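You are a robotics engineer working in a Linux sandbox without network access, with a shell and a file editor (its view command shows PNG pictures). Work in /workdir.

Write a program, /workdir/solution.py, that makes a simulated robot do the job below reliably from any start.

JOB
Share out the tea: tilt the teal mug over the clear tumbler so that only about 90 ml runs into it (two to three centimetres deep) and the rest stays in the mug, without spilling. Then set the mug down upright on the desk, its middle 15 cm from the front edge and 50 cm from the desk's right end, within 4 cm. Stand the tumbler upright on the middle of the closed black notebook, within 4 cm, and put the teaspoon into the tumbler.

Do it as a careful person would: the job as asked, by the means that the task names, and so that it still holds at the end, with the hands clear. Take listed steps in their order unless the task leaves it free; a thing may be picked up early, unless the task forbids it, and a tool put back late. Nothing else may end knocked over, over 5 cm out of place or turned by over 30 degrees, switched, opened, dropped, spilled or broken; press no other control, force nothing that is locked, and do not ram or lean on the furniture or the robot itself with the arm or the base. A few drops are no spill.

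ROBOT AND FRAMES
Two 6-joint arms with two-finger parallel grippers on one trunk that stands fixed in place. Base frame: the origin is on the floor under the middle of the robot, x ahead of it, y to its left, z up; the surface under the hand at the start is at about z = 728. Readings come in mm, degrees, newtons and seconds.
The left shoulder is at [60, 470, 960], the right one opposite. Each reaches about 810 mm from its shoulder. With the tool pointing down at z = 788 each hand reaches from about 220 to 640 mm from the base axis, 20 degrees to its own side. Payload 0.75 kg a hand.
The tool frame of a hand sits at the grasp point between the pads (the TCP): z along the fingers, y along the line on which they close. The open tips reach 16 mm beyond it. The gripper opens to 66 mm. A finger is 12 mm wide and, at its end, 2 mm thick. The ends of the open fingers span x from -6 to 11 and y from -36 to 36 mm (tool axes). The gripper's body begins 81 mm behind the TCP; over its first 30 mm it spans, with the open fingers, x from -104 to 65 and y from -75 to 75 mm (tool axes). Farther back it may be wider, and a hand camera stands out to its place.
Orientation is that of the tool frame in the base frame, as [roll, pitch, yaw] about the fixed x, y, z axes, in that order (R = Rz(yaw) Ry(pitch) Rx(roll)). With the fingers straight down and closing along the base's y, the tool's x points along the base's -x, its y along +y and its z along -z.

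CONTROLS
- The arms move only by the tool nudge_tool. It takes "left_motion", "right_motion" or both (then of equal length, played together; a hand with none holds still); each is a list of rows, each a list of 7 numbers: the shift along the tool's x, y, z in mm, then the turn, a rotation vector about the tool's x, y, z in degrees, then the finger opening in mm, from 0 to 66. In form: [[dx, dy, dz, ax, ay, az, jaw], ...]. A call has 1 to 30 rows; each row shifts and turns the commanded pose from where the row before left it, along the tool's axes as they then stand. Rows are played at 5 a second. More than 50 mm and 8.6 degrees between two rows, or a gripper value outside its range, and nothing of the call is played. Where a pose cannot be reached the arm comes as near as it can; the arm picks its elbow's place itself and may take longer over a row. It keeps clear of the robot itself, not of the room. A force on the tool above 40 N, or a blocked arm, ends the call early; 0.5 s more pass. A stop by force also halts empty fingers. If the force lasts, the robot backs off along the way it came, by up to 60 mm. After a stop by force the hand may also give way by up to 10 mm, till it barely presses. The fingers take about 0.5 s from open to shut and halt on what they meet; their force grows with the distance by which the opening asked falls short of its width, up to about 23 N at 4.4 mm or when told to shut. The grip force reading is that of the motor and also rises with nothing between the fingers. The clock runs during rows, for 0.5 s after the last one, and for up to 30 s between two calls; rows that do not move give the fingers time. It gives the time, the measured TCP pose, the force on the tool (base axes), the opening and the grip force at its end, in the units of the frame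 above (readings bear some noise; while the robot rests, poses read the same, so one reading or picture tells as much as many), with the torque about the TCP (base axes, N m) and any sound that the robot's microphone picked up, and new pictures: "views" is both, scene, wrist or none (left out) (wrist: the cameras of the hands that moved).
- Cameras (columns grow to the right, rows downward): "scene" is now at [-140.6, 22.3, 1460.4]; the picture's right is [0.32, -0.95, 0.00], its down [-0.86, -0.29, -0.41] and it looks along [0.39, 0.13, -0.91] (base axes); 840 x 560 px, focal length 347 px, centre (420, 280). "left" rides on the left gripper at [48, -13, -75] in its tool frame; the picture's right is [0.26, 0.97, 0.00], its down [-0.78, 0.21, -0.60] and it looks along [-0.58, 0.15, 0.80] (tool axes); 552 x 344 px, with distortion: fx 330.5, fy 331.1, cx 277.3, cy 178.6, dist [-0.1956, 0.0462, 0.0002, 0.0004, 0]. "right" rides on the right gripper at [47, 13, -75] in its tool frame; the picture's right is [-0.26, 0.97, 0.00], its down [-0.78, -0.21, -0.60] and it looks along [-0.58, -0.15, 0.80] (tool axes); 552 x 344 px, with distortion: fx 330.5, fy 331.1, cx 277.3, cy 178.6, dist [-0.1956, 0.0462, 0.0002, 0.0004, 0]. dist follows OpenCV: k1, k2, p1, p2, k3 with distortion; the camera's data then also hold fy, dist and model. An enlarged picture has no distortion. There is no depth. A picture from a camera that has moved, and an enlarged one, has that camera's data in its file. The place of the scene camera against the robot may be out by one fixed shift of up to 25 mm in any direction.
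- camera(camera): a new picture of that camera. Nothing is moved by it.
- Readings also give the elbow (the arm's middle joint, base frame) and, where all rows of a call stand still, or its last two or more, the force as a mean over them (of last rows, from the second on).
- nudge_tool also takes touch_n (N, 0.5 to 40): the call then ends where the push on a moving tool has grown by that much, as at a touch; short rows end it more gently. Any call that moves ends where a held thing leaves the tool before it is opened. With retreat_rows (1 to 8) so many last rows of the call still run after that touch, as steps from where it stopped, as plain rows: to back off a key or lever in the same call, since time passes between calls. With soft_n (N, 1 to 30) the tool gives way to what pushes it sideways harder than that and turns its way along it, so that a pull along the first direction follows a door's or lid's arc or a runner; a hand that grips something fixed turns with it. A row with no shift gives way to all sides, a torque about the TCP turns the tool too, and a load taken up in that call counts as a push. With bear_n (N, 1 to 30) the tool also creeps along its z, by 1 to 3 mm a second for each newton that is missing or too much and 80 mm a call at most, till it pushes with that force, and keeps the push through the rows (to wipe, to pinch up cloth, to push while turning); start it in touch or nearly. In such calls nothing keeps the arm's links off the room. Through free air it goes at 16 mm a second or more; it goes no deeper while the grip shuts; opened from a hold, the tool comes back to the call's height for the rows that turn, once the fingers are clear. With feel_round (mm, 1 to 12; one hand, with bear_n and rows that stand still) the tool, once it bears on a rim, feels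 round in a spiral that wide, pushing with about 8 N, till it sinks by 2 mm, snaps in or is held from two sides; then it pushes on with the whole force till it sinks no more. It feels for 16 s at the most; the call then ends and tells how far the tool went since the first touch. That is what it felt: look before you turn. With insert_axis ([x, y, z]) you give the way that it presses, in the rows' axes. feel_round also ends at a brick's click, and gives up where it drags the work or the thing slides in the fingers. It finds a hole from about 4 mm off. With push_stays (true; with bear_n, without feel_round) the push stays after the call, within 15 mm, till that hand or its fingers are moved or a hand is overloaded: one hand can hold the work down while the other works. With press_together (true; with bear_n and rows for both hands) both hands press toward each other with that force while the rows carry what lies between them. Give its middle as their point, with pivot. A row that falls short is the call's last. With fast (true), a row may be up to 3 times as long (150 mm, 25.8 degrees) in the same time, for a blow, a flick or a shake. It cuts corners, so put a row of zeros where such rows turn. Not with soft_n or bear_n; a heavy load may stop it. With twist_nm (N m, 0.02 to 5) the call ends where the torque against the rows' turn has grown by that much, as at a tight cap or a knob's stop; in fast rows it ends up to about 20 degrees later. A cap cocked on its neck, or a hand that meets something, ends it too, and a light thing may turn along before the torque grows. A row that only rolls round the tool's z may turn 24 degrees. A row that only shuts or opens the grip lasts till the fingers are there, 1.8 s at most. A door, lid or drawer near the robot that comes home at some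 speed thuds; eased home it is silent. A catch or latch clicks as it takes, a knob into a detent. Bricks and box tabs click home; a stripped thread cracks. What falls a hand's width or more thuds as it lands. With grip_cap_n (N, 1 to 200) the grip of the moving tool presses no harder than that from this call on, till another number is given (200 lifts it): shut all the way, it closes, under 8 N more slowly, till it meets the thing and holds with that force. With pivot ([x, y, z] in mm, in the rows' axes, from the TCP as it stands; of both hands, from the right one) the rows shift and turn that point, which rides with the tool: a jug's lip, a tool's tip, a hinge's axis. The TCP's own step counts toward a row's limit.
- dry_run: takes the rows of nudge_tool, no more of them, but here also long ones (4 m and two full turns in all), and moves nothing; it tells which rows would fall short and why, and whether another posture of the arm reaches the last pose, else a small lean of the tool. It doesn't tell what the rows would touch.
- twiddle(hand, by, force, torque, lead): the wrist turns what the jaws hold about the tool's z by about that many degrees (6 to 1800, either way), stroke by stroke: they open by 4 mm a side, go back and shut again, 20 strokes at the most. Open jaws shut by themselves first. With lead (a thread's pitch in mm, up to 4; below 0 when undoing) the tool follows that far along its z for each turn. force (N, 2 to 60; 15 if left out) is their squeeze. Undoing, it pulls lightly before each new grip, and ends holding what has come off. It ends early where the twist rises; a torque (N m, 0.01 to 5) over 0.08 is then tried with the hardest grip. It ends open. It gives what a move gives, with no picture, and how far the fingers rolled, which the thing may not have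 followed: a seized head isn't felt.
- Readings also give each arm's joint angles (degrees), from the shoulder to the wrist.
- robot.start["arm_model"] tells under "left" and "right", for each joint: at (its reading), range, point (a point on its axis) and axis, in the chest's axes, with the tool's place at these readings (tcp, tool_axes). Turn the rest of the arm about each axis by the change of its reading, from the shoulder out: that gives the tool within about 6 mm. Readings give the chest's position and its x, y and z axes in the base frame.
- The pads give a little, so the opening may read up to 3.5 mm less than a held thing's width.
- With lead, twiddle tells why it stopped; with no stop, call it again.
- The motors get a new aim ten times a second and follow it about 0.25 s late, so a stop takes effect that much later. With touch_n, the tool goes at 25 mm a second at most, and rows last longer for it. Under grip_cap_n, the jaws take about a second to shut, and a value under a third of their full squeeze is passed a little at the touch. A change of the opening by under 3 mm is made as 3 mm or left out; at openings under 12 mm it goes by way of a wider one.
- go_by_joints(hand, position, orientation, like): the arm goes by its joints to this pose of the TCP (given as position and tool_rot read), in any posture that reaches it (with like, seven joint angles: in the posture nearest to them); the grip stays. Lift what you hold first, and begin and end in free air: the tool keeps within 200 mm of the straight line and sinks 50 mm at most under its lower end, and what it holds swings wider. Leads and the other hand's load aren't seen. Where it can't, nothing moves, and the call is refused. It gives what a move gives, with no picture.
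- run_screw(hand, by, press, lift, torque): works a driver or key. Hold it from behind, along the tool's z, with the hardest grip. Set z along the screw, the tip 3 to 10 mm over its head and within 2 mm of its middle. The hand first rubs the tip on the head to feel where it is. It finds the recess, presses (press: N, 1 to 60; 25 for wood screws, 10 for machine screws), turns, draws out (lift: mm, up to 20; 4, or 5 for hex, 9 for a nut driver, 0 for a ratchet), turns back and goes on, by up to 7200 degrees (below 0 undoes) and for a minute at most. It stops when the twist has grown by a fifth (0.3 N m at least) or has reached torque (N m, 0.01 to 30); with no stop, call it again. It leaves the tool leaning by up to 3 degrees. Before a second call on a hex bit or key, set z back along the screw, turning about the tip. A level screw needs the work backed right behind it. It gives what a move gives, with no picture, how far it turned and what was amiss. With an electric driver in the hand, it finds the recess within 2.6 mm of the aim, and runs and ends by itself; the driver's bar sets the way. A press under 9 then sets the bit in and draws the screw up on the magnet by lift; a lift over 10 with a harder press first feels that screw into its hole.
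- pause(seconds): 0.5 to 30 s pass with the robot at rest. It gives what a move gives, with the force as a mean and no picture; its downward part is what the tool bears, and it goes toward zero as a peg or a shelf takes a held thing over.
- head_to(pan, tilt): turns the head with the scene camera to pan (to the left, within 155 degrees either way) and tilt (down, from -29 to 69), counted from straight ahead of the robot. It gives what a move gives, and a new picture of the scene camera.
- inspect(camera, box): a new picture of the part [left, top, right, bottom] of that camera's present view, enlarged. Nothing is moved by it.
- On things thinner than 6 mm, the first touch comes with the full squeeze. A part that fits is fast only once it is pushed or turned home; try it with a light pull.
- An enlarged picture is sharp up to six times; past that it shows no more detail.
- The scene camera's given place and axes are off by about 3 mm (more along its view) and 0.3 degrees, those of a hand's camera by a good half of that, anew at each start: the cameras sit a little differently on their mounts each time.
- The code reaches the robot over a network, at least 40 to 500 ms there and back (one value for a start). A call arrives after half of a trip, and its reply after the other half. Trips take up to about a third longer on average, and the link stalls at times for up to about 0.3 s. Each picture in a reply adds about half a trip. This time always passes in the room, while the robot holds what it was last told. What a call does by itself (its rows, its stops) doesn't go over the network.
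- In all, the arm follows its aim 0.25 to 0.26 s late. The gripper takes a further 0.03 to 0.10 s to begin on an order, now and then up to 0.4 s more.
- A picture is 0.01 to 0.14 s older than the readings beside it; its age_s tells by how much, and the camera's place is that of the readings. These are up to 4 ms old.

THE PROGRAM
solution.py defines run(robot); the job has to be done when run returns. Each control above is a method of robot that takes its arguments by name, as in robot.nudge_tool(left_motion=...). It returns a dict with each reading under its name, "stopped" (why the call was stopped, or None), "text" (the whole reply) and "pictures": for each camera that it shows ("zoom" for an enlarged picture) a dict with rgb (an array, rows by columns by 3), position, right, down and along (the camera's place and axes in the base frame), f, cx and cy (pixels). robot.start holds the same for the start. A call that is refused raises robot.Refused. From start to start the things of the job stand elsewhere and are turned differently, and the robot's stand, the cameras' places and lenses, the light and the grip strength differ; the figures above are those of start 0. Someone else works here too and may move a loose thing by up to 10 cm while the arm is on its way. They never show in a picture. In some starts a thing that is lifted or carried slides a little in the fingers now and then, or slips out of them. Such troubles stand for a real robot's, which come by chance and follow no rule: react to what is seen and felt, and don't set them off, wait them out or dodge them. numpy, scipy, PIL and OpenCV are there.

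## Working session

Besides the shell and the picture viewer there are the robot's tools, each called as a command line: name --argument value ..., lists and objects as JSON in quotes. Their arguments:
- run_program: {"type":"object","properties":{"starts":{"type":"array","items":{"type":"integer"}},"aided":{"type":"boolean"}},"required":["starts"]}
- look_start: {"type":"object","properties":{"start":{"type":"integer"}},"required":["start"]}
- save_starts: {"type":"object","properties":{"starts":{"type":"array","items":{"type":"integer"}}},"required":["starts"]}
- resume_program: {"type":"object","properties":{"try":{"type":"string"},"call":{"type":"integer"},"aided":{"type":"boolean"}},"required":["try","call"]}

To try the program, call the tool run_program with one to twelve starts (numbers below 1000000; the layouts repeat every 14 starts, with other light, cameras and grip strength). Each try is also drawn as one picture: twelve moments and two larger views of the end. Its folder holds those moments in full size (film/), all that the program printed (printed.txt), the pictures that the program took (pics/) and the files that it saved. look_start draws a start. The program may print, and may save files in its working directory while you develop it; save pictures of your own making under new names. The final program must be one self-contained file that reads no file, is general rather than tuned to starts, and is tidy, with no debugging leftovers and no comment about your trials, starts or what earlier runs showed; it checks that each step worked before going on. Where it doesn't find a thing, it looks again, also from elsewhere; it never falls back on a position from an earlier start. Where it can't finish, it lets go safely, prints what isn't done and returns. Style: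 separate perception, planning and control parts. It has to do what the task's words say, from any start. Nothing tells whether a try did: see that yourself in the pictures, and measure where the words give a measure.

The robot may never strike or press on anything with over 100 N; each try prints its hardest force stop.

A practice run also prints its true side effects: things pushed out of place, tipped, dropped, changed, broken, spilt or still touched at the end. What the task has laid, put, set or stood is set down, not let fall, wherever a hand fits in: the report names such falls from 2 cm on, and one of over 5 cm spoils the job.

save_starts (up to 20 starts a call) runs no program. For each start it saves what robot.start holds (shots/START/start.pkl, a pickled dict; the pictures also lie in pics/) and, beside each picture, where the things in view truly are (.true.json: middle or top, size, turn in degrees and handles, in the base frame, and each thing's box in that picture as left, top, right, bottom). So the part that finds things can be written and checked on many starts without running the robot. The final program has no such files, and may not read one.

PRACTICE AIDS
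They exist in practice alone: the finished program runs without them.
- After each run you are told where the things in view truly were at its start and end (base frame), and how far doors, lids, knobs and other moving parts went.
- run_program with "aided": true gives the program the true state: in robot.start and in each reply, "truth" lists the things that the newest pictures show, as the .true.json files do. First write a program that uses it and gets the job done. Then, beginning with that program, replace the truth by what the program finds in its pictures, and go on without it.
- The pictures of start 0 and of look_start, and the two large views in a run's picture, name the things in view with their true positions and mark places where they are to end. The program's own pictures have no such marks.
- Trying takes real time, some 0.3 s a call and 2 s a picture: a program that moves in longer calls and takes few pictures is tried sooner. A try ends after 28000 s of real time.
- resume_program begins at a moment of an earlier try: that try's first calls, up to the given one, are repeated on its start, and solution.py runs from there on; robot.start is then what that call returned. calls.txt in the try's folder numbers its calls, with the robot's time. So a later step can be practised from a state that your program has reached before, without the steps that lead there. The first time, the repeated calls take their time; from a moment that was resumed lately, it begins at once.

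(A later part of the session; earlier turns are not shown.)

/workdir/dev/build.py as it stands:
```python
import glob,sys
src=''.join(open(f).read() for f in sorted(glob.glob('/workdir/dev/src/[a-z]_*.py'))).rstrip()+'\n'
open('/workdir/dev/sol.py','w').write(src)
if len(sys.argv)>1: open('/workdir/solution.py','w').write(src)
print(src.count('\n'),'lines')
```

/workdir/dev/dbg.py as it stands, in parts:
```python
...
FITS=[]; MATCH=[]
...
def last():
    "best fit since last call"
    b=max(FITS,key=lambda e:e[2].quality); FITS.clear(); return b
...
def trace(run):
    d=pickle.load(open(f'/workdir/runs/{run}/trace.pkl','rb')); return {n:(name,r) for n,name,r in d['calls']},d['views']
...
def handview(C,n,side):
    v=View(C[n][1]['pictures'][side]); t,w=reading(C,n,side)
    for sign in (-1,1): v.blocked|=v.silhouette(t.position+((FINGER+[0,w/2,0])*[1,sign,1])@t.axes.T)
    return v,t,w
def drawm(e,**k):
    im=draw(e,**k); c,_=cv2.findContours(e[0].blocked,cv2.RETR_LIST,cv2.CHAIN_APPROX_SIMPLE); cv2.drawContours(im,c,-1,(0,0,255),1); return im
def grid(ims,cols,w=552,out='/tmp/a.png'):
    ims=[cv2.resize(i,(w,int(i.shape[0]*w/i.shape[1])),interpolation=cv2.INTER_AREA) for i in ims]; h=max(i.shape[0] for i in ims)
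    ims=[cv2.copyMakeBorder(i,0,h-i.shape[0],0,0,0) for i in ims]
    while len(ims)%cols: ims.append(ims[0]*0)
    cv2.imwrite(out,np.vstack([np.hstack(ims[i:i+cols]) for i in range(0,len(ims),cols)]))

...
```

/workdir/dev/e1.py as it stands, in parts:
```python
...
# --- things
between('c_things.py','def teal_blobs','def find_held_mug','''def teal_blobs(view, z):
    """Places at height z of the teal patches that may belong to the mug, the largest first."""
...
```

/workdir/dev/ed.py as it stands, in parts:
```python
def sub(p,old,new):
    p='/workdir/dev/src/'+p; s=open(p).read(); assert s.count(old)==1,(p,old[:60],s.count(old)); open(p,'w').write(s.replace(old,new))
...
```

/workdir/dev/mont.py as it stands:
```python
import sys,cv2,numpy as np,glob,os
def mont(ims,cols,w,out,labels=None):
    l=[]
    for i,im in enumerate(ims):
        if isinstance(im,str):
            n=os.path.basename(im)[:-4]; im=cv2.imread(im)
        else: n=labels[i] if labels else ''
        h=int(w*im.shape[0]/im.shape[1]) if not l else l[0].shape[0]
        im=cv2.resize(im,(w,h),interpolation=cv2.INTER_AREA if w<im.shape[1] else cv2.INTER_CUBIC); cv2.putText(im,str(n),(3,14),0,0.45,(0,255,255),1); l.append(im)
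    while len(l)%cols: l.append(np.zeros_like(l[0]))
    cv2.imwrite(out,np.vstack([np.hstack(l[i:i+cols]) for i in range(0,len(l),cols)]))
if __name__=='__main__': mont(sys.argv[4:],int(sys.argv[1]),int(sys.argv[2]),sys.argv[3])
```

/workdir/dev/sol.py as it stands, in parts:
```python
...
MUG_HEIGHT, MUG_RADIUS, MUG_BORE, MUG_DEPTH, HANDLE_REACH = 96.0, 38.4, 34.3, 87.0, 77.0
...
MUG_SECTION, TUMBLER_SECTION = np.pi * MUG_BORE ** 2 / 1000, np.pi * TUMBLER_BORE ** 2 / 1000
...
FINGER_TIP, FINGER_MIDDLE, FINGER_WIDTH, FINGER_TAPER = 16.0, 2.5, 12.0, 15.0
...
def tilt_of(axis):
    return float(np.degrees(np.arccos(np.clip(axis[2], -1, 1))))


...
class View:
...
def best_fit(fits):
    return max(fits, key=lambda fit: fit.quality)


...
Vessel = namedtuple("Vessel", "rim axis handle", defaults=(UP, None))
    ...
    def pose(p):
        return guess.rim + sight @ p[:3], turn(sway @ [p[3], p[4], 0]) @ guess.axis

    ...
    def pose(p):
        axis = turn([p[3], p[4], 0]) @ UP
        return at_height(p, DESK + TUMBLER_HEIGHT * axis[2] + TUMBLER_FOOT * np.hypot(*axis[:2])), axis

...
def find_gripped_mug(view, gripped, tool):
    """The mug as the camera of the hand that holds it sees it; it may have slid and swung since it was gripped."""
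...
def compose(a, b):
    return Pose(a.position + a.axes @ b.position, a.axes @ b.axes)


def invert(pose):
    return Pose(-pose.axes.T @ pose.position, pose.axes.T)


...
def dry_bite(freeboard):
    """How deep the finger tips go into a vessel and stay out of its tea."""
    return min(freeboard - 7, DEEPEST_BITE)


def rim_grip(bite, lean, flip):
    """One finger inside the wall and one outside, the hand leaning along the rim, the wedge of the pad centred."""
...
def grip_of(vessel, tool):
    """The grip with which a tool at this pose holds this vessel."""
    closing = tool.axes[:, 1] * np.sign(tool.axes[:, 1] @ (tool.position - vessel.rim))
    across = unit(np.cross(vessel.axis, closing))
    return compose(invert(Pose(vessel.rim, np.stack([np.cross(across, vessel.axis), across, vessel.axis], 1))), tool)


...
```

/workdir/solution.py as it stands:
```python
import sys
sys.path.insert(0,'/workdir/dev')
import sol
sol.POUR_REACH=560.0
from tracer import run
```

```bash
cd /workdir/dev; python build.py x; for r in 050_start17 050_start12; do echo == $r; grep -v " n=[0-9]* at" /workdir/runs/$r/log.txt | cut -c1-150 | sed -n '14,60p'; done
```

```text
1886 lines
== 050_start17
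share_tea [14] 
  [16] find_mug: rim[ 424.9 -177.   824. ] tilt 0.0@0 h177 q=0.93 pic=16
  [17] find_tumbler: rim[445.2 -37.7 818.7] tilt 0.0@173 hNone q=0.99 pic=17
  [18] find_tumbler: rim[445.2 -37.4 818.7] tilt 0.0@171 hNone q=0.92 pic=18
take_vessel [19] 
  choose tumbler 10 right face -105 lean 12
  [22] find_rim: rim[444.5 -29.8 819.4] tilt 6.0@-55 hNone q=0.96 pic=22
  [24] find_rim: rim[443.6 -31.1 819.6] tilt 7.2@-68 hNone q=0.93 pic=24
  [26] find_rim: rim[443.3 -32.1 820.2] tilt 7.7@-69 hNone q=0.77 pic=26
  grip [ 36.4   4.7 -30.9] [ -0.   11.9 -56. ] drift [-1.8  5.3  1.5]
  grip [ 36.4   4.7 -30.9] [ -0.   11.9 -56. ] drift [-1.8  5.3  1.5]
stand [30] 
recover [59] 
share_tea [62] 
  [64] find_mug: rim[ 424.9 -177.   824. ] tilt 0.0@0 h177 q=0.92 pic=64
  [65] find_tumbler: rim[334.  -79.4 818.7] tilt 0.0@168 hNone q=0.96 pic=65
  [66] tea_in_mug: 132.0 q=1.00 pic=66
take_vessel [66] 
  choose mug 36 right face -113 lean 12
  [69] find_rim: rim[ 425.  -170.8  825.4] tilt 2.0@-78 h177 q=0.96 pic=69
  [71] find_rim: rim[ 424.3 -172.   825.1] tilt 2.0@-83 h177 q=0.94 pic=71
  [73] find_rim: rim[ 423.5 -173.   825.5] tilt 2.0@-73 h177 q=0.85 pic=73
  [77] find_gripped_mug: rim[ 423.1 -179.2  939.1] tilt 2.5@-135 hNone q=0.96 pic=77
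  grip [ 34.5   0.  -27. ] [  3.2  10.2 -56.3] drift [-1.4  4.   1.5]
pour [77] 
  [80] find_gripped_mug: rim[327.4 -45.7 941.8] tilt 33.0@-77 hNone q=0.97 pic=80
  grip [ 33.4  -2.4 -25.2] [  5.8   8.8 -56.3] drift [-1.4  4.   1.5]
  [81] find_tumbler: rim[333.6 -79.3 818.7] tilt 0.0@165 hNone q=0.71 pic=81
  [82] find_held_mug: rim[329.7 -50.4 939.6] tilt 32.4@-74 hNone q=0.89 pic=82
  sighted grip [ 34.6  -4.2 -25.4] [  6.5   7.8 -56.4] drift [-3.4  3.5  2.3]
  [85] find_held_mug: rim[328.2 -48.7 908.6] tilt 48.2@-80 hNone q=0.95 pic=85
  sighted grip [ 33.7  -4.5 -25.5] [  6.    7.6 -56.5] drift [-3.5  2.5  2.5]
  [88] find_held_mug: rim[329.9 -50.1 892.1] tilt 47.4@-80 hNone q=0.95 pic=88
  sighted grip [ 33.7  -4.6 -25.5] [  6.    7.6 -56.5] drift [-4.1  2.3  2.5]
  [89] find_tumbler: rim[333.6 -79.4 818.7] tilt 0.0@167 hNone q=0.68 pic=89
  [90] find_gripped_mug: rim[327.6 -46.9 894.7] tilt 47.5@-82 hNone q=0.96 pic=90
  [93] find_gripped_mug: rim[323.4 -42.6 951.7] tilt 36.7@-82 hNone q=0.96 pic=93
  grip [ 33.6  -2.4 -25.5] [  5.8   8.4 -56.4] drift [-4.1  2.3  2.5]
  [94] tea_in_tumbler: 97.9 q=1.00 pic=94
stand_mug [94] 
  [96] find_gripped_mug: rim[ 402.4 -277.2  948.6] tilt 0.8@-88 hNone q=0.97 pic=96
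  grip [ 34.1  -2.2 -25. ] [  5.9   8.3 -56.4] drift [-4.1  2.3  2.5]
  [98] find_gripped_mug: rim[ 395.  -273.7  873.6] tilt 0.3@-111 hNone q=0.97 pic=98
  grip [ 34.   -2.4 -25.1] [  5.8   8.  -56.4] drift [-4.1  2.3  2.5]
  [99] find_held_mug: rim[ 394.2 -276.1  876.5] tilt 1.0@-2 hNone q=0.87 pic=99
  sighted grip [ 34.1  -4.3 -25.3] [  5.9   6.9 -56.6] drift [-0.6  2.  -2.5]
stand [99] 
== 050_start12
share_tea [14] 
  [16] find_mug: rim[ 285.9 -160.8  824. ] tilt 0.0@0 h60 q=0.91 pic=16
  [17] find_tumbler: rim[379.3  13.  818.7] tilt 0.0@-148 hNone q=0.99 pic=17
  [18] find_tumbler: rim[379.2  13.1 818.7] tilt 0.0@-168 hNone q=0.99 pic=18
take_vessel [19] 
  choose tumbler 10 left face 120 lean -0
  [22] find_rim: rim[383.   24.  816.6] tilt 2.6@-104 hNone q=0.90 pic=22
  [24] find_rim: rim[384.9  25.3 817.7] tilt 1.3@86 hNone q=0.96 pic=24
  [26] find_rim: rim[386.   23.9 818.6] tilt 0.9@12 hNone q=0.88 pic=26
  grip [ 36.4   2.5 -30. ] [ -0.    0.  -57.3] drift [ 6.8 10.7 -0.1]
  grip [ 36.4   2.5 -30. ] [ -0.    0.  -57.3] drift [ 6.8 10.7 -0.1]
stand [30] 
recover [59] 
share_tea [62] 
  [64] find_mug: rim[ 285.9 -160.8  824. ] tilt 0.0@0 h60 q=0.92 pic=64
  [65] find_tumbler: rim[299.5 -23.3 818.7] tilt 0.0@-179 hNone q=0.96 pic=65
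  [66] tea_in_mug: 145.0 q=1.00 pic=66
take_vessel [66] 
  choose mug 36 right face -10 lean 12
  [69] find_rim: rim[ 284.6 -167.8  821.4] tilt 3.6@55 h60 q=0.96 pic=69
  [72] find_rim: rim[ 284.7 -167.   821.6] tilt 2.7@53 h60 q=0.96 pic=72
  [74] find_rim: rim[ 285.3 -166.7  822.1] tilt 2.0@57 h60 q=0.88 pic=74
  [78] find_gripped_mug: rim[ 287.5 -167.6  951.4] tilt 16.7@71 hNone q=0.80 pic=78
  grip [ 34.1  11.3 -35.1] [  2.2  26.5 -50.7] drift [-0.6 -6.  -1.9]
pour [78] 
  [81] find_gripped_mug: rim[298.3  16.8 941.2] tilt 35.2@-63 hNone q=0.85 pic=81
  grip [ 34.3   0.8 -26.3] [  3.8  12.1 -55.9] drift [-0.6 -6.  -1.9]
  [82] find_tumbler: rim[299.6 -23.3 818.7] tilt 0.0@-180 hNone q=0.96 pic=82
  [83] find_held_mug: rim[296.3  18.5 943.8] tilt 35.3@-64 hNone q=0.87 pic=83
  sighted grip [ 33.9   1.4 -26.2] [  3.6  12.5 -55.8] drift [ 2.4 -1.3 -2.7]
  [86] find_held_mug: rim[299.6   6.1 909.5] tilt 43.8@-90 hNone q=0.95 pic=86
  sighted grip [ 36.6   1.  -26.1] [  5.2  12.2 -55.7] drift [ 2.2 -1.9 -4.2]
  [89] find_held_mug: rim[299.6   6.  892.4] tilt 45.3@-91 hNone q=0.92 pic=89
  sighted grip [ 37.   1. -26.] [  5.4  12.2 -55.7] drift [ 2.5 -2.  -4.4]
  [90] find_tumbler: rim[299.6 -23.3 818.7] tilt 0.0@173 hNone q=0.68 pic=90
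  [91] find_gripped_mug: rim[301.8   5.5 889.1] tilt 46.1@-91 hNone q=0.77 pic=91
  [94] find_gripped_mug: rim[301.1  11.5 940.9] tilt 34.2@-88 hNone q=0.75 pic=94
  grip [ 34.5   0.  -26. ] [  5.2  11.  -56. ] drift [ 2.5 -2.  -4.4]
  [95] tea_in_tumbler: 85.3 q=1.00 pic=95
stand_mug [95] 
  [97] find_gripped_mug: rim[ 372.1 -227.1  954. ] tilt 12.3@162 hNone q=0.82 pic=97
  grip [ 38.2   6.2 -27.4] [  6.9  22.  -52.4] drift [ 2.5 -2.  -4.4]
  [99] find_gripped_mug: rim[ 376.9 -227.1  874.9] tilt 4.6@-148 hNone q=0.82 pic=99
  grip [ 34.1  10.  -36.3] [  4.1  25.  -51.4] drift [ 2.5 -2.  -4.4]
  [100] find_held_mug: rim[ 372.6 -224.8  862.2] tilt 12.8@-30 hNone q=0.98 pic=100
  sighted grip [ 31.8 -15.3 -44.8] [  2.8  10.4 -56.3] drift [-9.   0.7 22.1]
stand [100] 
```

View /workdir/runs/050_start17/film.png

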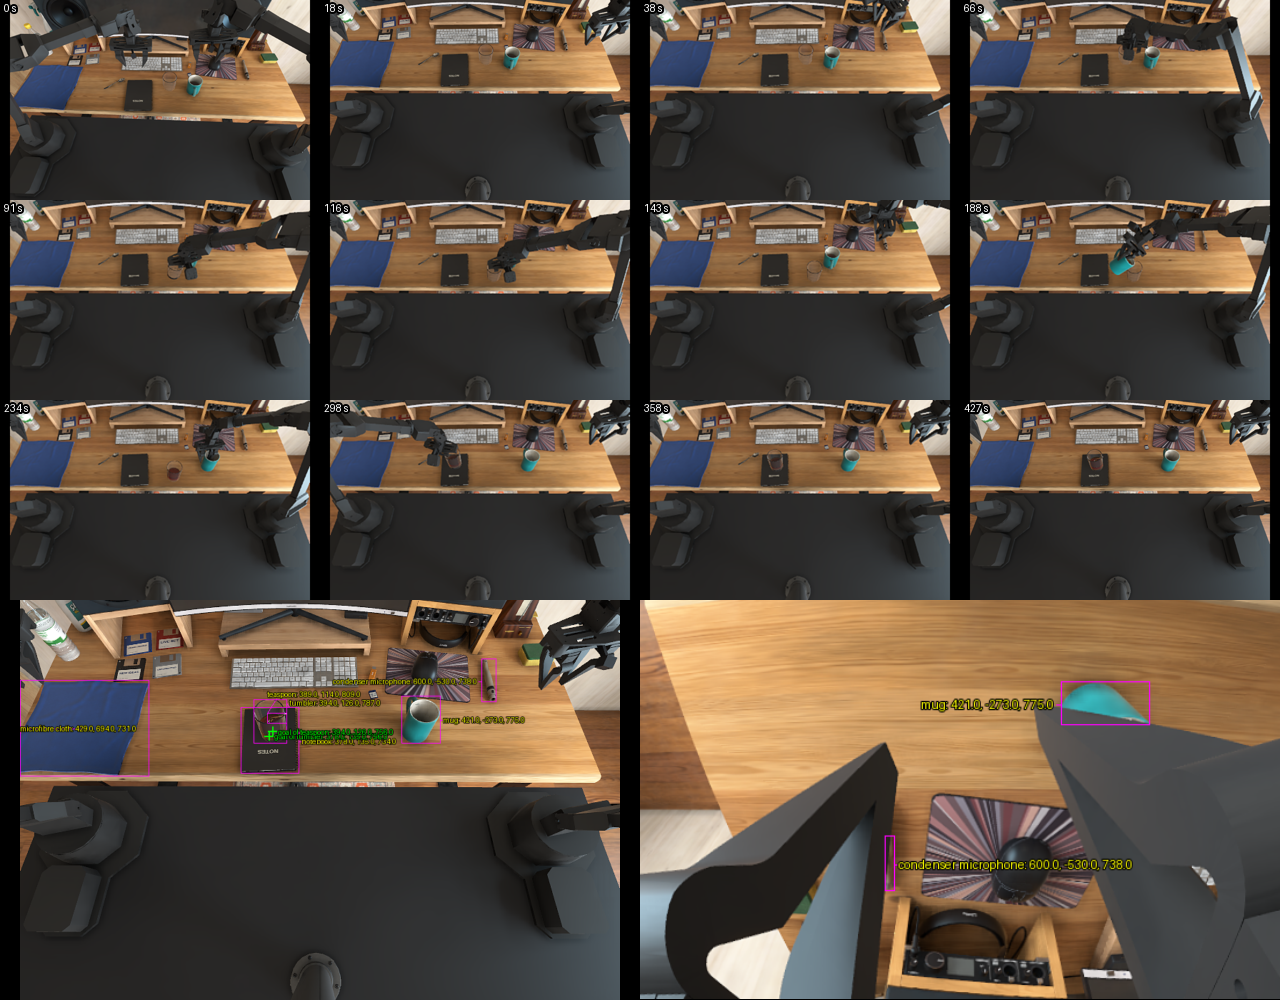

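```bash
cd /workdir/dev; grep -n "def find_gripped_mug" -B2 -A32 sol.py; grep -n "def fit_outline" -A48 sol.py; cat > t95.py <<'E'
from dbg import *
C,V=trace('050_start12'); ims=[]
for n in (78,81,91,94,97,99):
    v,t,w=handview(C,n,'right'); g=rim_grip(dry_bite(MUG_DEPTH-145/MUG_SECTION),12,-1); g2=rim_grip(dry_bite(MUG_DEPTH-145/MUG_SECTION),12,1)
    best=None
    for gg in (g2,):
        fr=compose(t,invert(gg)); FITS.clear(); s=find_gripped_mug(v,Vessel(fr.position,fr.axes[:,2]),t); print(n,s and grip_of(s,t).position,[round(f[2].quality,2) for f in FITS]); ims.append(drawm(last()))
grid(ims,3,600)
E
python t95.py
```

```text
496-
497-
498:def find_gripped_mug(view, gripped, tool):
499-    """The mug as the camera of the hand that holds it sees it; it may have slid and swung since it was gripped."""
500-    def pose(p):
501-        swing = turn(tool.axes @ [p[3], p[4], 0])
502-        rim = gripped.rim + tool.axes @ [p[0], p[1], 0] - p[2] * gripped.axis
503-        return tool.position + swing @ (rim - tool.position), swing @ gripped.axis
504-
505-    bite = (gripped.rim - tool.position) @ gripped.axis + FINGER_TIP
506-    fits = [fit_outline(view, lambda p: mug_outline(view, *pose(p), count=240), [shift, 0, slide, 0, swing],
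507-                        [4, 1.5, 10, 1.5, 6], [6, 4, 2, 2], contrast=0.08, in_view=0.2)
508-            for shift, slide, swing in product((-6, 0, 6), np.arange(0, bite, 8), (0, -14, 14))]
509-    fit = best_fit(fit._replace(quality=fit.quality * (fit.params[2] < bite + 3)) for fit in fits)
510-    return Vessel(*pose(fit.params)) if fit.quality > 0.5 else None
511-
512-
513-def template_grid(half, step, yaw):
514-    """Coordinates along and across a thing with this yaw, for the cells of a template."""
515-    x, y = np.meshgrid(*[np.arange(-int(half / step), int(half / step) + 1) * step] * 2, indexing="ij")
516-    c, s, _ = heading(yaw)
517-    return c * x + s * y, c * y - s * x
518-
519-
520-def best_match(scorer, yaws, points):
521-    """Score, place and yaw of the best cell that a scorer gives over all yaws."""
522-    matches = []
523-    for yaw in yaws:
524-        score = scorer(yaw)
525-        matches.append((float(score.max()), points[np.unravel_index(score.argmax(), score.shape)], float(yaw)))
526-    return max(matches, key=lambda match: match[0])
527-
528-
529-def find_notebook(view, near, size, least=0.42):
530-    """The black notebook, within an area around a place, if at least this share of it shows."""
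247:def fit_outline(view, outline, start, spread, reaches, contrast=0.12, in_view=0.4):
248-    """Moves a model's outline onto the picture's edges, seeking as far as each reach in turn.
249-
250-    outline(params) gives the contours, and spread how far each parameter may be from its start.
251-    The quality is the share of the outline in view that ends on an edge; at least in_view of it should be.
252-    """
253-    start, spread = np.asarray(start, float), np.asarray(spread, float)
254-    params = start.copy()
255-    for reach in reaches:
256-        contours = outline(params)
257-        found, normals, strength, usable = map(np.concatenate, zip(*(search_edges(view, c, reach) for c in contours)))
258-        weight = ramp(strength, contrast, 2 * contrast) * usable
259-        scale = abs(float(np.median(view.scale(contours[0].points))))
260-        noise = max(0.5, 0.2 * reach * scale)
261-
262-        def misses(p):
263-            return ((np.concatenate([contour_pixels(view, c)[0] for c in outline(p)]) - found) * normals).sum(1)
264-
265-        miss, change = misses(params), np.zeros(len(params))
266-        slope = np.stack([(misses(params + nudge) - miss) / 0.01 for nudge in 0.01 * np.eye(len(params))], 1)
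267-        for _ in range(10):
268-            trust = weight / (noise ** 2 + (miss + slope @ change) ** 2)
269-            change = -np.linalg.solve(slope.T @ (trust[:, None] * slope) + np.diag(spread ** -2.0),
270-                                      slope.T @ (trust * miss) + (params - start) / spread ** 2)
271-        params = params + change
272-    agree = (np.abs(misses(params)) < max(1.5, 0.8 * scale)) & (weight > 0.3)
273-    return Fit(params, agree.sum() / max(usable.sum(), in_view * len(usable)))
274-
275-
276-def best_fit(fits):
277-    return max(fits, key=lambda fit: fit.quality)
278-
279-
280-# ======================================================================================
281-# Perception: the things
282-# ======================================================================================
283-
284-Vessel = namedtuple("Vessel", "rim axis handle", defaults=(UP, None))
285-Flat = namedtuple("Flat", "centre yaw")
286-Edge = namedtuple("Edge", "point outward")
287-
288-
289-def camera_shift(view, guess=(0, 0, 0), spread=(25, 25, 25)):
290-    """How far the head camera lies from its given place, by the edges of the robot's platform."""
291-    def outline(shift):
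292-        front = np.linspace([PLATFORM_FRONT, -520, PLATFORM_TOP], [PLATFORM_FRONT, 520, PLATFORM_TOP], 60)
293-        contours = [Contour(front - shift, heading(0), -view.red)]
294-        for sign in (-1, 1):
295-            side = np.linspace([-160, 0, 0], [160, 0, 0], 50) + [0, sign * PLATFORM_SIDE, PLATFORM_TOP]
78 [ 34.1  11.3 -35.1] [np.float64(0.72), np.float64(0.8), np.float64(0.22), np.float64(0.71), np.float64(0.78), np.float64(0.21), np.float64(0.72), np.float64(0.8), np.float64(0.66), np.float64(0.72), np.float64(0.8), np.float64(0.67), np.float64(0.74), np.float64(0.25), np.float64(0.64), np.float64(0.57), np.float64(0.19), np.float64(0.19), np.float64(0.73), np.float64(0.79), np.float64(0.66), np.float64(0.71), np.float64(0.77), np.float64(0.65), np.float64(0.72), np.float64(0.66), np.float64(0.65), np.float64(0.72), np.float64(0.65), np.float64(0.55), np.float64(0.3), np.float64(0.25), np.float64(0.52), np.float64(0.31), np.float64(0.13), np.float64(0.24), np.float64(0.72), np.float64(0.28), np.float64(0.65), np.float64(0.71), np.float64(0.73), np.float64(0.66), np.float64(0.73), np.float64(0.41), np.float64(0.55), np.float64(0.68), np.float64(0.32), np.float64(0.51), np.float64(0.29), np.float64(0.29), np.float64(0.38), np.float64(0.26), np.float64(0.27), np.float64(0.25)]
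81 [ 34.3   0.8 -26.3] [np.float64(0.29), np.float64(0.68), np.float64(0.32), np.float64(0.82), np.float64(0.66), np.float64(0.3), np.float64(0.84), np.float64(0.69), np.float64(0.24), np.float64(0.41), np.float64(0.68), np.float64(0.29), np.float64(0.44), np.float64(0.64), np.float64(0.42), np.float64(0.46), np.float64(0.64), np.float64(0.43), np.float64(0.85), np.float64(0.8), np.float64(0.35), np.float64(0.83), np.float64(0.76), np.float64(0.36), np.float64(0.83), np.float64(0.79), np.float64(0.42), np.float64(0.55), np.float64(0.39), np.float64(0.45), np.float64(0.49), np.float64(0.37), np.float64(0.45), np.float64(0.35), np.float64(0.21), np.float64(0.52), np.float64(0.85), np.float64(0.57), np.float64(0.32), np.float64(0.85), np.float64(0.84), np.float64(0.44), np.float64(0.83), np.float64(0.53), np.float64(0.59), np.float64(0.53), np.float64(0.44), np.float64(0.59), np.float64(0.42), np.float64(0.36), np.float64(0.59), np.float64(0.36), np.float64(0.38), np.float64(0.26)]
91 [ 34.8   0.5 -26.2] [np.float64(0.26), np.float64(0.66), np.float64(0.25), np.float64(0.24), np.float64(0.66), np.float64(0.25), np.float64(0.77), np.float64(0.68), np.float64(0.39), np.float64(0.76), np.float64(0.69), np.float64(0.4), np.float64(0.76), np.float64(0.69), np.float64(0.51), np.float64(0.42), np.float64(0.63), np.float64(0.39), np.float64(0.76), np.float64(0.77), np.float64(0.25), np.float64(0.76), np.float64(0.77), np.float64(0.27), np.float64(0.76), np.float64(0.77), np.float64(0.51), np.float64(0.76), np.float64(0.7), np.float64(0.52), np.float64(0.56), np.float64(0.58), np.float64(0.52), np.float64(0.43), np.float64(0.46), np.float64(0.22), np.float64(0.77), np.float64(0.76), np.float64(0.58), np.float64(0.76), np.float64(0.77), np.float64(0.52), np.float64(0.75), np.float64(0.41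), np.float64(0.52), np.float64(0.62), np.float64(0.43), np.float64(0.53), np.float64(0.43), np.float64(0.43), np.float64(0.51), np.float64(0.43), np.float64(0.45), np.float64(0.26)]
94 [ 34.5   0.  -26. ] [np.float64(0.31), np.float64(0.57), np.float64(0.31), np.float64(0.29), np.float64(0.63), np.float64(0.31), np.float64(0.76), np.float64(0.67), np.float64(0.28), np.float64(0.45), np.float64(0.58), np.float64(0.41), np.float64(0.43), np.float64(0.34), np.float64(0.43), np.float64(0.43), np.float64(0.35), np.float64(0.19), np.float64(0.75), np.float64(0.7), np.float64(0.31), np.float64(0.75), np.float64(0.58), np.float64(0.28), np.float64(0.75), np.float64(0.65), np.float64(0.54), np.float64(0.53), np.float64(0.64), np.float64(0.54), np.float64(0.45), np.float64(0.3), np.float64(0.54), np.float64(0.35), np.float64(0.26), np.float64(0.47), np.float64(0.56), np.float64(0.48), np.float64(0.42), np.float64(0.55), np.float64(0.56), np.float64(0.54), np.float64(0.55), np.float64(0.46), np.float64(0.55), np.float64(0.54), np.float64(0.44), np.float64(0.56), np.float64(0.44), np.float64(0.45), np.float64(0.53), np.float64(0.44), np.float64(0.4), np.float64(0.28)]
97 [ 38.2   6.2 -27.4] [np.float64(0.25), np.float64(0.77), np.float64(0.27), np.float64(0.8), np.float64(0.79), np.float64(0.26), np.float64(0.8), np.float64(0.81), np.float64(0.62), np.float64(0.79), np.float64(0.8), np.float64(0.58), np.float64(0.78), np.float64(0.75), np.float64(0.52), np.float64(0.64), np.float64(0.72), np.float64(0.16), np.float64(0.78), np.float64(0.76), np.float64(0.26), np.float64(0.78), np.float64(0.79), np.float64(0.35), np.float64(0.78), np.float64(0.79), np.float64(0.51), np.float64(0.78), np.float64(0.82), np.float64(0.51), np.float64(0.79), np.float64(0.74), np.float64(0.51), np.float64(0.29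), np.float64(0.51), np.float64(0.54), np.float64(0.78), np.float64(0.8), np.float64(0.63), np.float64(0.78), np.float64(0.78), np.float64(0.5), np.float64(0.78), np.float64(0.66), np.float64(0.51), np.float64(0.79), np.float64(0.26), np.float64(0.53), np.float64(0.31), np.float64(0.15), np.float64(0.17), np.float64(0.3), np.float64(0.15), np.float64(0.19)]
99 [ 38.4   6.5 -27.5] [np.float64(0.73), np.float64(0.77), np.float64(0.24), np.float64(0.76), np.float64(0.81), np.float64(0.29), np.float64(0.77), np.float64(0.81), np.float64(0.6), np.float64(0.77), np.float64(0.8), np.float64(0.71), np.float64(0.78), np.float64(0.79), np.float64(0.56), np.float64(0.77), np.float64(0.4), np.float64(0.52), np.float64(0.77), np.float64(0.79), np.float64(0.51), np.float64(0.77), np.float64(0.83), np.float64(0.74), np.float64(0.77), np.float64(0.7), np.float64(0.59), np.float64(0.77), np.float64(0.83), np.float64(0.56), np.float64(0.77), np.float64(0.73), np.float64(0.52), np.float64(0.27), np.float64(0.4), np.float64(0.43), np.float64(0.77), np.float64(0.78), np.float64(0.71), np.float64(0.77), np.float64(0.76), np.float64(0.58), np.float64(0.77), np.float64(0.78), np.float64(0.51), np.float64(0.49), np.float64(0.31), np.float64(0.55), np.float64(0.33), np.float64(0.18), np.float64(0.22), np.float64(0.32), np.float64(0.2), np.float64(0.23)]
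```

View /tmp/a.png

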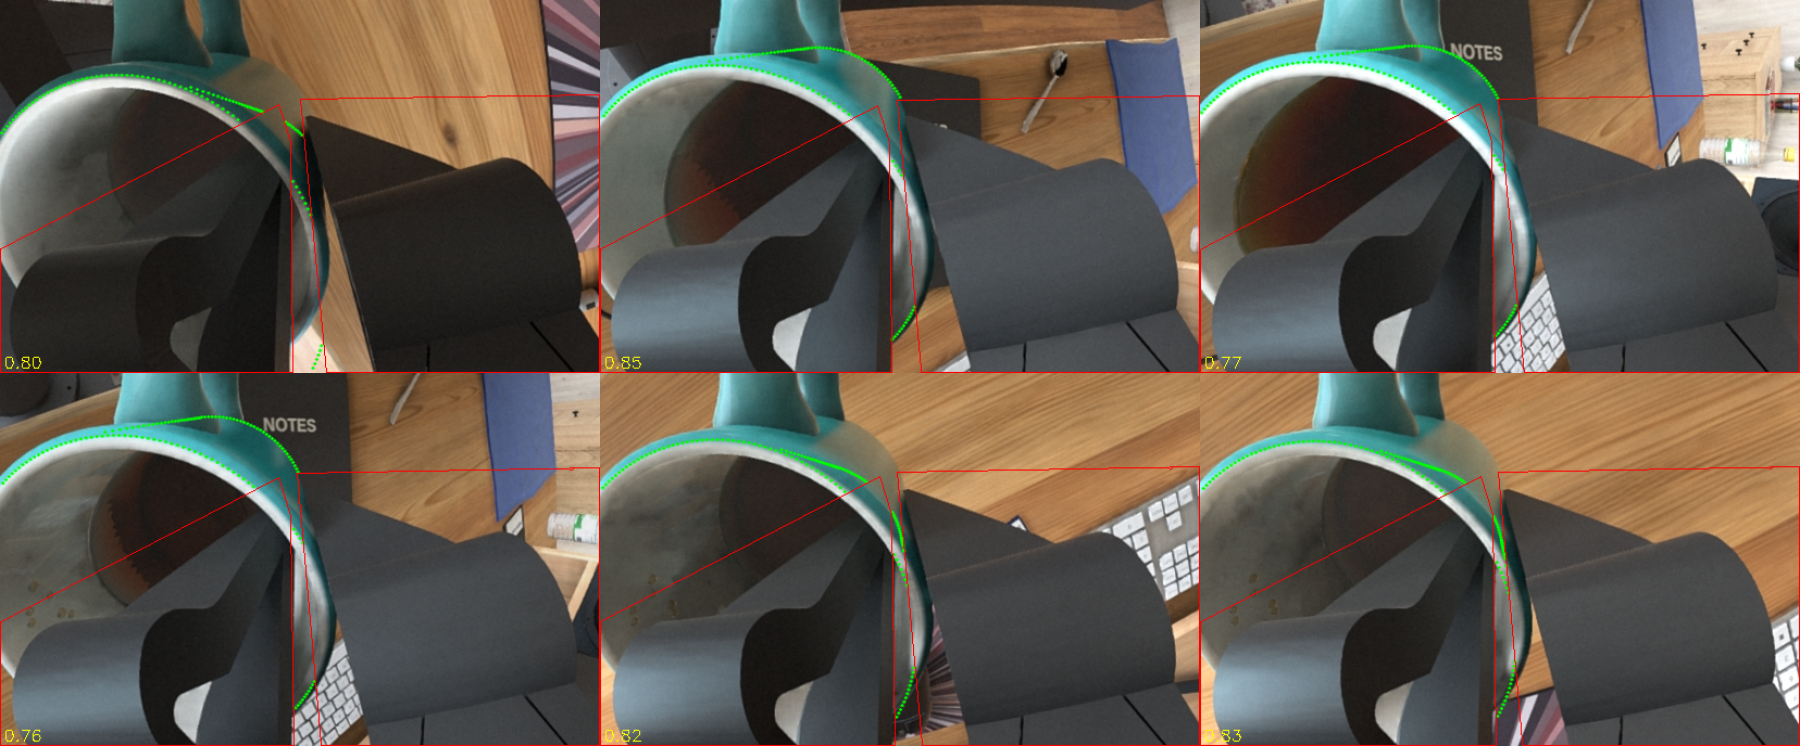

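```bash
cd /workdir/dev; cat > t96.py <<'E'
import glob,re,numpy as np
np.set_printoptions(precision=1,suppress=True)
vec=lambda s:np.array(s.split(),float)
tot=bad=0
for f in sorted(glob.glob('/workdir/runs/0[3-5]*/log.txt')):
    L=open(f).read().split('\n'); last=None; lean=None
    for i,l in enumerate(L):
        m=re.search(r'choose mug \d+ (\w+) face (\S+) lean (\S+)',l)
        if m: lean=float(m[3]); side=m[1]
        m=re.search(r'\[(\d+)\] find_gripped_mug: (\S+).*q=(\S+)',l)
        if m and L[i+1].startswith('  grip') and lean is not None:
            g=re.findall(r'\[([^\]]*)\]',L[i+1]); p,a=vec(g[0]),vec(g[1]); tot+=1
            dev=min(abs(a[1]-lean),abs(a[1]+lean))
            if dev>6 or m[2]=='None':
                nxt=next((x for x in L[i+1:i+14] if 'sighted' in x),'')
                print(f.split('/')[3],m[1],m[2][:4],'q',m[3],'lean',lean,p,a,'|',nxt[14:62]); bad+=1
print(tot,bad)
E
python t96.py
```

```text
031_start308 58 rim[ q 0.84 lean 12.0 [ 36.6   5.7 -32. ] [  7.7  20.9 -52.8] |  [ 36.9   5.4 -27.7] [  0.5   7.7 -56.8] drift [
031_start308 61 rim[ q 0.96 lean 12.0 [ 36.9   0.5 -28.2] [  0.6   5.  -57.1] |  [ 36.9   5.4 -27.7] [  0.5   7.7 -56.8] drift [
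031_start308 63 rim[ q 0.95 lean 12.0 [ 37.    0.6 -28.3] [  0.6   5.  -57.1] |  [ 36.9   5.4 -27.7] [  0.5   7.7 -56.8] drift [
031_start313 30 rim[ q 0.82 lean 12.0 [ 34.3   8.1 -40.8] [  2.9  26.6 -50.7] |  [ 39.   -4.3 -23.7] [  4.7   7.9 -56.6] drift [
031_start313 49 rim[ q 0.96 lean 12.0 [ 36.7  -6.6 -24.2] [  3.6   5.8 -56.9] |  [ 37.4  -2.6 -23.6] [  3.9   8.  -56.6] drift [
031_start313 51 rim[ q 0.94 lean 12.0 [ 36.7  -6.5 -24.1] [  3.4   5.8 -56.9] |  [ 37.4  -2.6 -23.6] [  3.9   8.  -56.6] drift [
032_start118 31 rim[ q 0.99 lean 12.0 [ 37.1  -2.5 -30. ] [  3.2   4.5 -57. ] |  [ 37.4   0.9 -29.7] [  3.4   6.4 -56.8] drift [
032_start118 42 rim[ q 0.98 lean 12.0 [ 36.7  -2.9 -29.7] [  3.3   3.6 -57.1] |  [ 37.1   1.3 -24.3] [ -1.4  -1.7 -57.3] drift [
032_start118 45 rim[ q 0.99 lean 12.0 [ 38.   -2.1 -29. ] [  0.   -1.7 -57.3] |  [ 37.1   1.3 -24.3] [ -1.4  -1.7 -57.3] drift [
032_start118 47 rim[ q 0.98 lean 12.0 [ 38.5  -2.  -24.2] [ -0.6  -3.6 -57.2] |  [ 37.1   1.3 -24.3] [ -1.4  -1.7 -57.3] drift [
032_start119 29 rim[ q 0.90 lean 12.0 [ 34.3   0.7 -31.4] [  0.9   5.3 -57.1] |  [ 39.    1.7 -30.8] [  3.5   5.7 -56.9] drift [
032_start119 31 rim[ q 0.86 lean 12.0 [ 33.9   0.6 -31.1] [  0.5   5.1 -57.1] |  [ 39.    1.7 -30.8] [  3.5   5.7 -56.9] drift [
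032_start119 44 rim[ q 0.89 lean 12.0 [ 33.7   0.4 -31.2] [  1.5   4.5 -57.1] |  [ 38.    3.5 -30.3] [  3.5   6.1 -56.9] drift [
032_start119 47 rim[ q 0.93 lean 12.0 [ 34.5   0.1 -31. ] [  1.6   4.2 -57.1] |  [ 38.    3.5 -30.3] [  3.5   6.1 -56.9] drift [
032_start119 49 rim[ q 0.92 lean 12.0 [ 34.5   0.3 -30.8] [  1.5   4.3 -57.1] |  [ 38.    3.5 -30.3] [  3.5   6.1 -56.9] drift [
032_start308 60 rim[ q 0.86 lean 12.0 [ 36.3   5.3 -31.8] [  7.6  20.6 -52.9] |  [ 36.9   5.1 -26.7] [  0.6   7.8 -56.8] drift [
032_start308 63 rim[ q 0.96 lean 12.0 [ 37.    0.1 -27. ] [  0.7   5.  -57.1] |  [ 36.9   5.1 -26.7] [  0.6   7.8 -56.8] drift [
032_start308 65 rim[ q 0.94 lean 12.0 [ 37.    0.4 -27.2] [  0.6   5.1 -57.1] |  [ 36.9   5.1 -26.7] [  0.6   7.8 -56.8] drift [
032_start313 31 rim[ q 0.84 lean 12.0 [ 34.5   9.7 -42.7] [  2.7  26.9 -50.5] |  [ 39.7  -4.9 -24.1] [  4.9   6.  -56.8] drift [
032_start313 34 rim[ q 0.96 lean 12.0 [ 35.8  -7.3 -24.6] [  2.6   4.6 -57.1] |  [ 39.7  -4.9 -24.1] [  4.9   6.  -56.8] drift [
032_start313 47 rim[ q 0.92 lean 12.0 [ 35.7  -7.4 -24.9] [  3.    4.2 -57.1] |  [ 38.7  -4.  -24.1] [  4.2   5.6 -56.9] drift [
032_start313 50 rim[ q 0.95 lean 12.0 [ 36.4  -7.  -24.7] [  3.2   4.  -57.1] |  [ 38.7  -4.  -24.1] [  4.2   5.6 -56.9] drift [
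032_start313 52 rim[ q 0.95 lean 12.0 [ 36.8  -7.  -24.5] [  3.1   3.9 -57.1] |  [ 38.7  -4.  -24.1] [  4.2   5.6 -56.9] drift [
039_start313 34 rim[ q 0.97 lean 12.0 [ 35.9  -6.5 -25.9] [  2.6   3.7 -57.1] |  [ 38.6  -4.5 -25.6] [  4.1   4.8 -56.9] drift [
039_start313 48 rim[ q 0.88 lean 12.0 [ 35.9  -7.2 -25.8] [  2.7   3.4 -57.1] |  [ 38.4  -3.7 -25.1] [  4.1   4.8 -57. ] drift [
039_start313 51 rim[ q 0.95 lean 12.0 [ 36.3  -7.1 -25.5] [  2.9   3.  -57.1] |  [ 38.4  -3.7 -25.1] [  4.1   4.8 -57. ] drift [
039_start313 53 rim[ q 0.96 lean 12.0 [ 36.4  -6.9 -25.4] [  2.9   3.  -57.1] |  [ 38.4  -3.7 -25.1] [  4.1   4.8 -57. ] drift [
039_start40014 63 rim[ q 0.93 lean 12.0 [ 38.2  -4.4 -27.1] [  0.8  -2.3 -57.3] |  [ 40.4  -5.3 -29.4] [  1.8  -4.2 -57.1] drift [
039_start40014 65 rim[ q 0.91 lean 12.0 [ 38.   -3.6 -29.5] [  0.4  -3.2 -57.2] |  [ 40.4  -5.3 -29.4] [  1.8  -4.2 -57.1] drift [
044_start110 52 rim[ q 0.88 lean -12.0 [ 36.   -3.2 -28.9] [ -0.1  -4.5 -57.1] |  [ 34.   -2.7 -28.9] [ -1.3  -4.3 -57.1] drift [
044_start40014 29 rim[ q 0.85 lean 12.0 [ 37.5  -4.  -31.4] [  1.5  -0.1 -57.3] |  [ 39.2  -6.3 -31.1] [  2.6  -1.4 -57.2] drift [
044_start40014 32 rim[ q 0.93 lean 12.0 [ 37.2  -4.3 -31.2] [  1.4  -0.2 -57.3] |  [ 39.2  -6.3 -31.1] [  2.6  -1.4 -57.2] drift [
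044_start40014 47 rim[ q 0.93 lean 12.0 [ 37.4  -4.2 -31.2] [  1.5  -0.6 -57.3] |  [ 40.4  -5.5 -30.5] [  3.   -1.2 -57.2] drift [
044_start40014 50 rim[ q 0.94 lean 12.0 [ 38.3  -4.5 -31. ] [  1.7  -0.7 -57.3] |  [ 40.4  -5.5 -30.5] [  3.   -1.2 -57.2] drift [
044_start40014 52 rim[ q 0.93 lean 12.0 [ 38.1  -4.6 -30.6] [  1.6  -0.6 -57.3] |  [ 40.4  -5.5 -30.5] [  3.   -1.2 -57.2] drift [
047_start11 85 rim[ q 0.87 lean 12.0 [ 33.   11.6 -39.8] [  2.7  26.2 -50.9] |  [ 35.2  -1.9 -28.6] [  4.3  10.2 -56.2] drift [
047_start11 101 rim[ q 0.82 lean 12.0 [ 37.    5.  -30.6] [  7.2  21.2 -52.7] |  [ 32.7 -15.5 -40.2] [  4.9   9.4 -56.3] drift [
047_start11 104 rim[ q 0.85 lean 12.0 [ 37.7   5.1 -29.3] [  7.   21.5 -52.6] |  [ 32.7 -15.5 -40.2] [  4.9   9.4 -56.3] drift [
047_start11 106 rim[ q 0.85 lean 12.0 [ 36.4   6.6 -33.4] [  7.   22.1 -52.4] |  [ 32.7 -15.5 -40.2] [  4.9   9.4 -56.3] drift [
047_start3 101 rim[ q 0.65 lean -12.0 [ 37.3 -11.3 -23. ] [ -2.8 -26.1 -50.9] | 
047_start3 103 None q 0.46 lean -12.0 [ 37.3 -11.3 -23. ] [ -2.8 -26.1 -50.9] | 
047_start3 105 rim[ q 0.59 lean -12.0 [ 34.9 -14.8 -38.9] [  1.9   2.4 -57.2] | 
047_start3 107 rim[ q 0.56 lean -12.0 [ 34.7 -14.6 -39. ] [  1.6   2.6 -57.2] | 
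047_start3 109 rim[ q 0.63 lean -12.0 [ 35.8 -15.1 -24.1] [ -2.6 -26.6 -50.7] | 
047_start3 113 None q 0.49 lean -12.0 [ 36.3 -12.8 -42.7] [  1.6   7.7 -56.8] | 
047_start3 115 None q 0.40 lean -12.0 [ 36.3 -12.8 -42.7] [  1.6   7.7 -56.8] | 
047_start3 117 None q 0.42 lean -12.0 [ 36.3 -12.8 -42.7] [  1.6   7.7 -56.8] | 
047_start3 119 None q 0.40 lean -12.0 [ 36.3 -12.8 -42.7] [  1.6   7.7 -56.8] | 
047_start3 121 None q 0.45 lean -12.0 [ 36.3 -12.8 -42.7] [  1.6   7.7 -56.8] | 
047_start3 123 None q 0.47 lean -12.0 [ 36.3 -12.8 -42.7] [  1.6   7.7 -56.8] | 
047_start3 125 None q 0.50 lean -12.0 [ 36.3 -12.8 -42.7] [  1.6   7.7 -56.8] | 
047_start3 127 rim[ q 0.53 lean -12.0 [ 35.4 -15.2   6.3] [ -2.4 -42.6 -38.2] | 
047_start3 156 None q 0.44 lean -12.0 [ 35.4 -15.2   6.3] [ -2.4 -42.6 -38.2] | 
050_start12 78 rim[ q 0.80 lean 12.0 [ 34.1  11.3 -35.1] [  2.2  26.5 -50.7] |  [ 33.9   1.4 -26.2] [  3.6  12.5 -55.8] drift [
050_start12 97 rim[ q 0.82 lean 12.0 [ 38.2   6.2 -27.4] [  6.9  22.  -52.4] |  [ 31.8 -15.3 -44.8] [  2.8  10.4 -56.3] drift [
050_start12 99 rim[ q 0.82 lean 12.0 [ 34.1  10.  -36.3] [  4.1  25.  -51.4] |  [ 31.8 -15.3 -44.8] [  2.8  10.4 -56.3] drift [
133 56
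```

```bash
cd /workdir/dev; cp sol.py /tmp/sol_before.py; cat > e7.py <<'E'
from ed import *
sub('c_things.py','''        return tool.position + swing @ (rim - tool.position), swing @ gripped.axis

''','''        return tool.position + swing @ (rim - tool.position), swing @ gripped.axis

    def weighed(fit):
        """Reflections in the glaze can mimic a mug that leans farther along the fingers than their taper."""
        lean = abs(tilt_of(pose(fit.params)[1] @ tool.axes[:, [1, 2, 0]]) - 90)
        return fit._replace(quality=fit.quality * (fit.params[2] < bite + 3) - max(lean - FINGER_TAPER, 0) / 40)

''')
sub('c_things.py',"    fit = best_fit(fit._replace(quality=fit.quality * (fit.params[2] < bite + 3)) for fit in fits)\n","    fit = best_fit(map(weighed, fits))\n")
E
python e7.py; python build.py; cat > t97.py <<'E'
import sys,re; sys.path.insert(0,'/tmp')
from dbg import *
import sol_before as old
for run in sys.argv[1:]:
    C,V=trace(run); L=open(f'/workdir/runs/{run}/log.txt').read().split('\n')
    for l in L:
        m=re.search(r'tea_in_mug: (\S+)',l)
        if m: vol=float(m[1])
        m=re.search(r'choose mug \d+ (\w+) face (\S+) lean (\S+)',l)
        if m: lean=float(m[3]); side=m[1]
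        m=re.search(r'\[(\d+)\] find_gripped_mug',l)
        if m:
            v,t,w=handview(C,int(m[1]),side); fr=compose(t,invert(rim_grip(dry_bite(MUG_DEPTH-vol/MUG_SECTION),lean,1))); G=Vessel(fr.position,fr.axes[:,2])
            a,b=old.find_gripped_mug(v,G,t),find_gripped_mug(v,G,t); f=lambda s:s and (grip_of(s,t).position,grip_of(s,t).axes[:,2]*57.3)
            print(run,m[1],*f(a),*(('->',*f(b)) if np.abs(a.rim-b.rim).max()>0.01 else ()),flush=True)
E
python t97.py 031_start308 031_start313 050_start12 > /tmp/o0 & python t97.py 047_start11 032_start308 032_start313 > /tmp/o1; wait; cat /tmp/o0 /tmp/o1
```

```text
1891 lines
031_start308 29 [ 35.9   3.1 -28.8] [ -0.1  10.6 -56.3]
031_start308 31 [ 35.6   3.3 -29.1] [ -0.2  10.7 -56.3]
031_start308 40 [ 35.6   2.8 -28.8] [  0.8  10.5 -56.3]
031_start308 43 [ 33.7  -1.1 -29.4] [  3.5   9.5 -56.4]
031_start308 46 [ 35.1  -1.7 -28.5] [  6.5   8.6 -56.3]
031_start308 55 [ 34.1  -1.7 -28.4] [  4.8   8.8 -56.4]
031_start308 58 [ 36.6   5.7 -32.1] [  7.7  21.  -52.8] -> [ 32.3  -2.7 -29. ] [  2.1   6.5 -56.9]
031_start308 61 [ 36.9   0.5 -28.2] [  0.6   5.  -57.1]
031_start308 63 [ 37.    0.6 -28.3] [  0.6   5.  -57.1]
031_start313 30 [ 34.3   8.1 -40.8] [  2.9  26.6 -50.7] -> [ 36.7  -5.8 -23.7] [  2.7   5.9 -56.9]
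031_start313 33 [ 35.7  -6.6 -24.2] [  2.8   6.6 -56.8]
031_start313 43 [ 36.4  -6.2 -24. ] [  3.1   6.5 -56.9]
031_start313 46 [ 35.7  -6.3 -24.4] [  3.1   6.3 -56.9]
031_start313 49 [ 36.7  -6.6 -24.2] [  3.6   5.8 -56.9]
031_start313 51 [ 36.7  -6.5 -24.1] [  3.4   5.8 -56.9]
050_start12 78 [ 34.1  11.3 -35.1] [  2.2  26.5 -50.7] -> [ 34.8   2.8 -26.8] [  1.3  12.9 -55.8]
050_start12 81 [ 34.3   0.8 -26.3] [  3.8  12.1 -55.9]
050_start12 91 [ 34.8   0.5 -26.2] [  5.1  11.7 -55.9]
050_start12 94 [ 34.5   0.  -26. ] [  5.1  11.  -56. ]
050_start12 97 [ 38.2   6.2 -27.4] [  6.9  22.  -52.5] -> [ 35.    0.3 -26.2] [  4.2  10.1 -56.2]
050_start12 99 [ 38.4   6.5 -27.5] [  6.9  22.3 -52.3] -> [ 35.2   0.4 -26.1] [  3.7  10.  -56.3]
047_start11 85 [ 33.1  11.6 -39.8] [  2.7  26.2 -50.9] -> [ 35.4   1.  -28. ] [  2.8  11.2 -56.1]
047_start11 88 [ 34.5  -0.3 -28.3] [  3.9  11.1 -56.1]
047_start11 98 [ 37.1   5.4 -30.4] [  6.7  22.1 -52.5] -> [ 35.   -0.7 -27.7] [  5.4  10.6 -56.1]
047_start11 101 [ 37.    5.  -30.6] [  7.2  21.2 -52.7] -> [ 34.6  -1.1 -28.3] [  5.2  10.3 -56.1]
047_start11 104 [ 37.7   5.1 -29.3] [  7.   21.5 -52.6] -> [ 34.8  -0.9 -28.1] [  5.   10.  -56.2]
047_start11 106 [ 36.4   6.6 -33.3] [  7.   22.1 -52.4] -> [ 35.2  -0.8 -27.8] [  4.9  10.1 -56.2]
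032_start308 29 [ 36.1   3.3 -27.5] [ -0.4  10.7 -56.3]
032_start308 31 [ 35.5   2.9 -28.2] [ -0.2  10.9 -56.3]
032_start308 40 [ 35.9   2.5 -27.5] [  0.5  10.7 -56.3]
032_start308 43 [ 35.1  -1.4 -27.6] [  6.1   9.  -56.3]
032_start308 46 [ 35.1  -1.7 -27.4] [  6.1   8.7 -56.3]
032_start308 57 [ 36.8   5.8 -31.2] [  7.7  21.4 -52.6] -> [ 34.   -1.6 -27.3] [  3.4   8.7 -56.5]
032_start308 60 [ 36.3   5.3 -31.8] [  7.6  20.6 -52.9] -> [ 32.4  -3.  -28.1] [  2.    6.3 -56.9]
032_start308 63 [ 37.    0.1 -27. ] [  0.7   5.  -57.1]
032_start308 65 [ 37.    0.4 -27.2] [  0.6   5.1 -57.1]
032_start313 31 [ 34.5   9.7 -42.7] [  2.7  26.9 -50.5] -> [ 36.8  -5.9 -25.4] [  2.2   4.4 -57.1]
032_start313 34 [ 35.8  -7.3 -24.6] [  2.6   4.6 -57.1]
032_start313 44 [ 34.4  -7.2 -25.6] [ -0.4   4.8 -57.1]
032_start313 47 [ 35.7  -7.2 -24.8] [  2.9   4.4 -57.1]
032_start313 50 [ 36.4  -7.  -24.7] [  3.2   4.  -57.1]
032_start313 52 [ 36.7  -7.  -24.6] [  3.2   3.9 -57.1]
```

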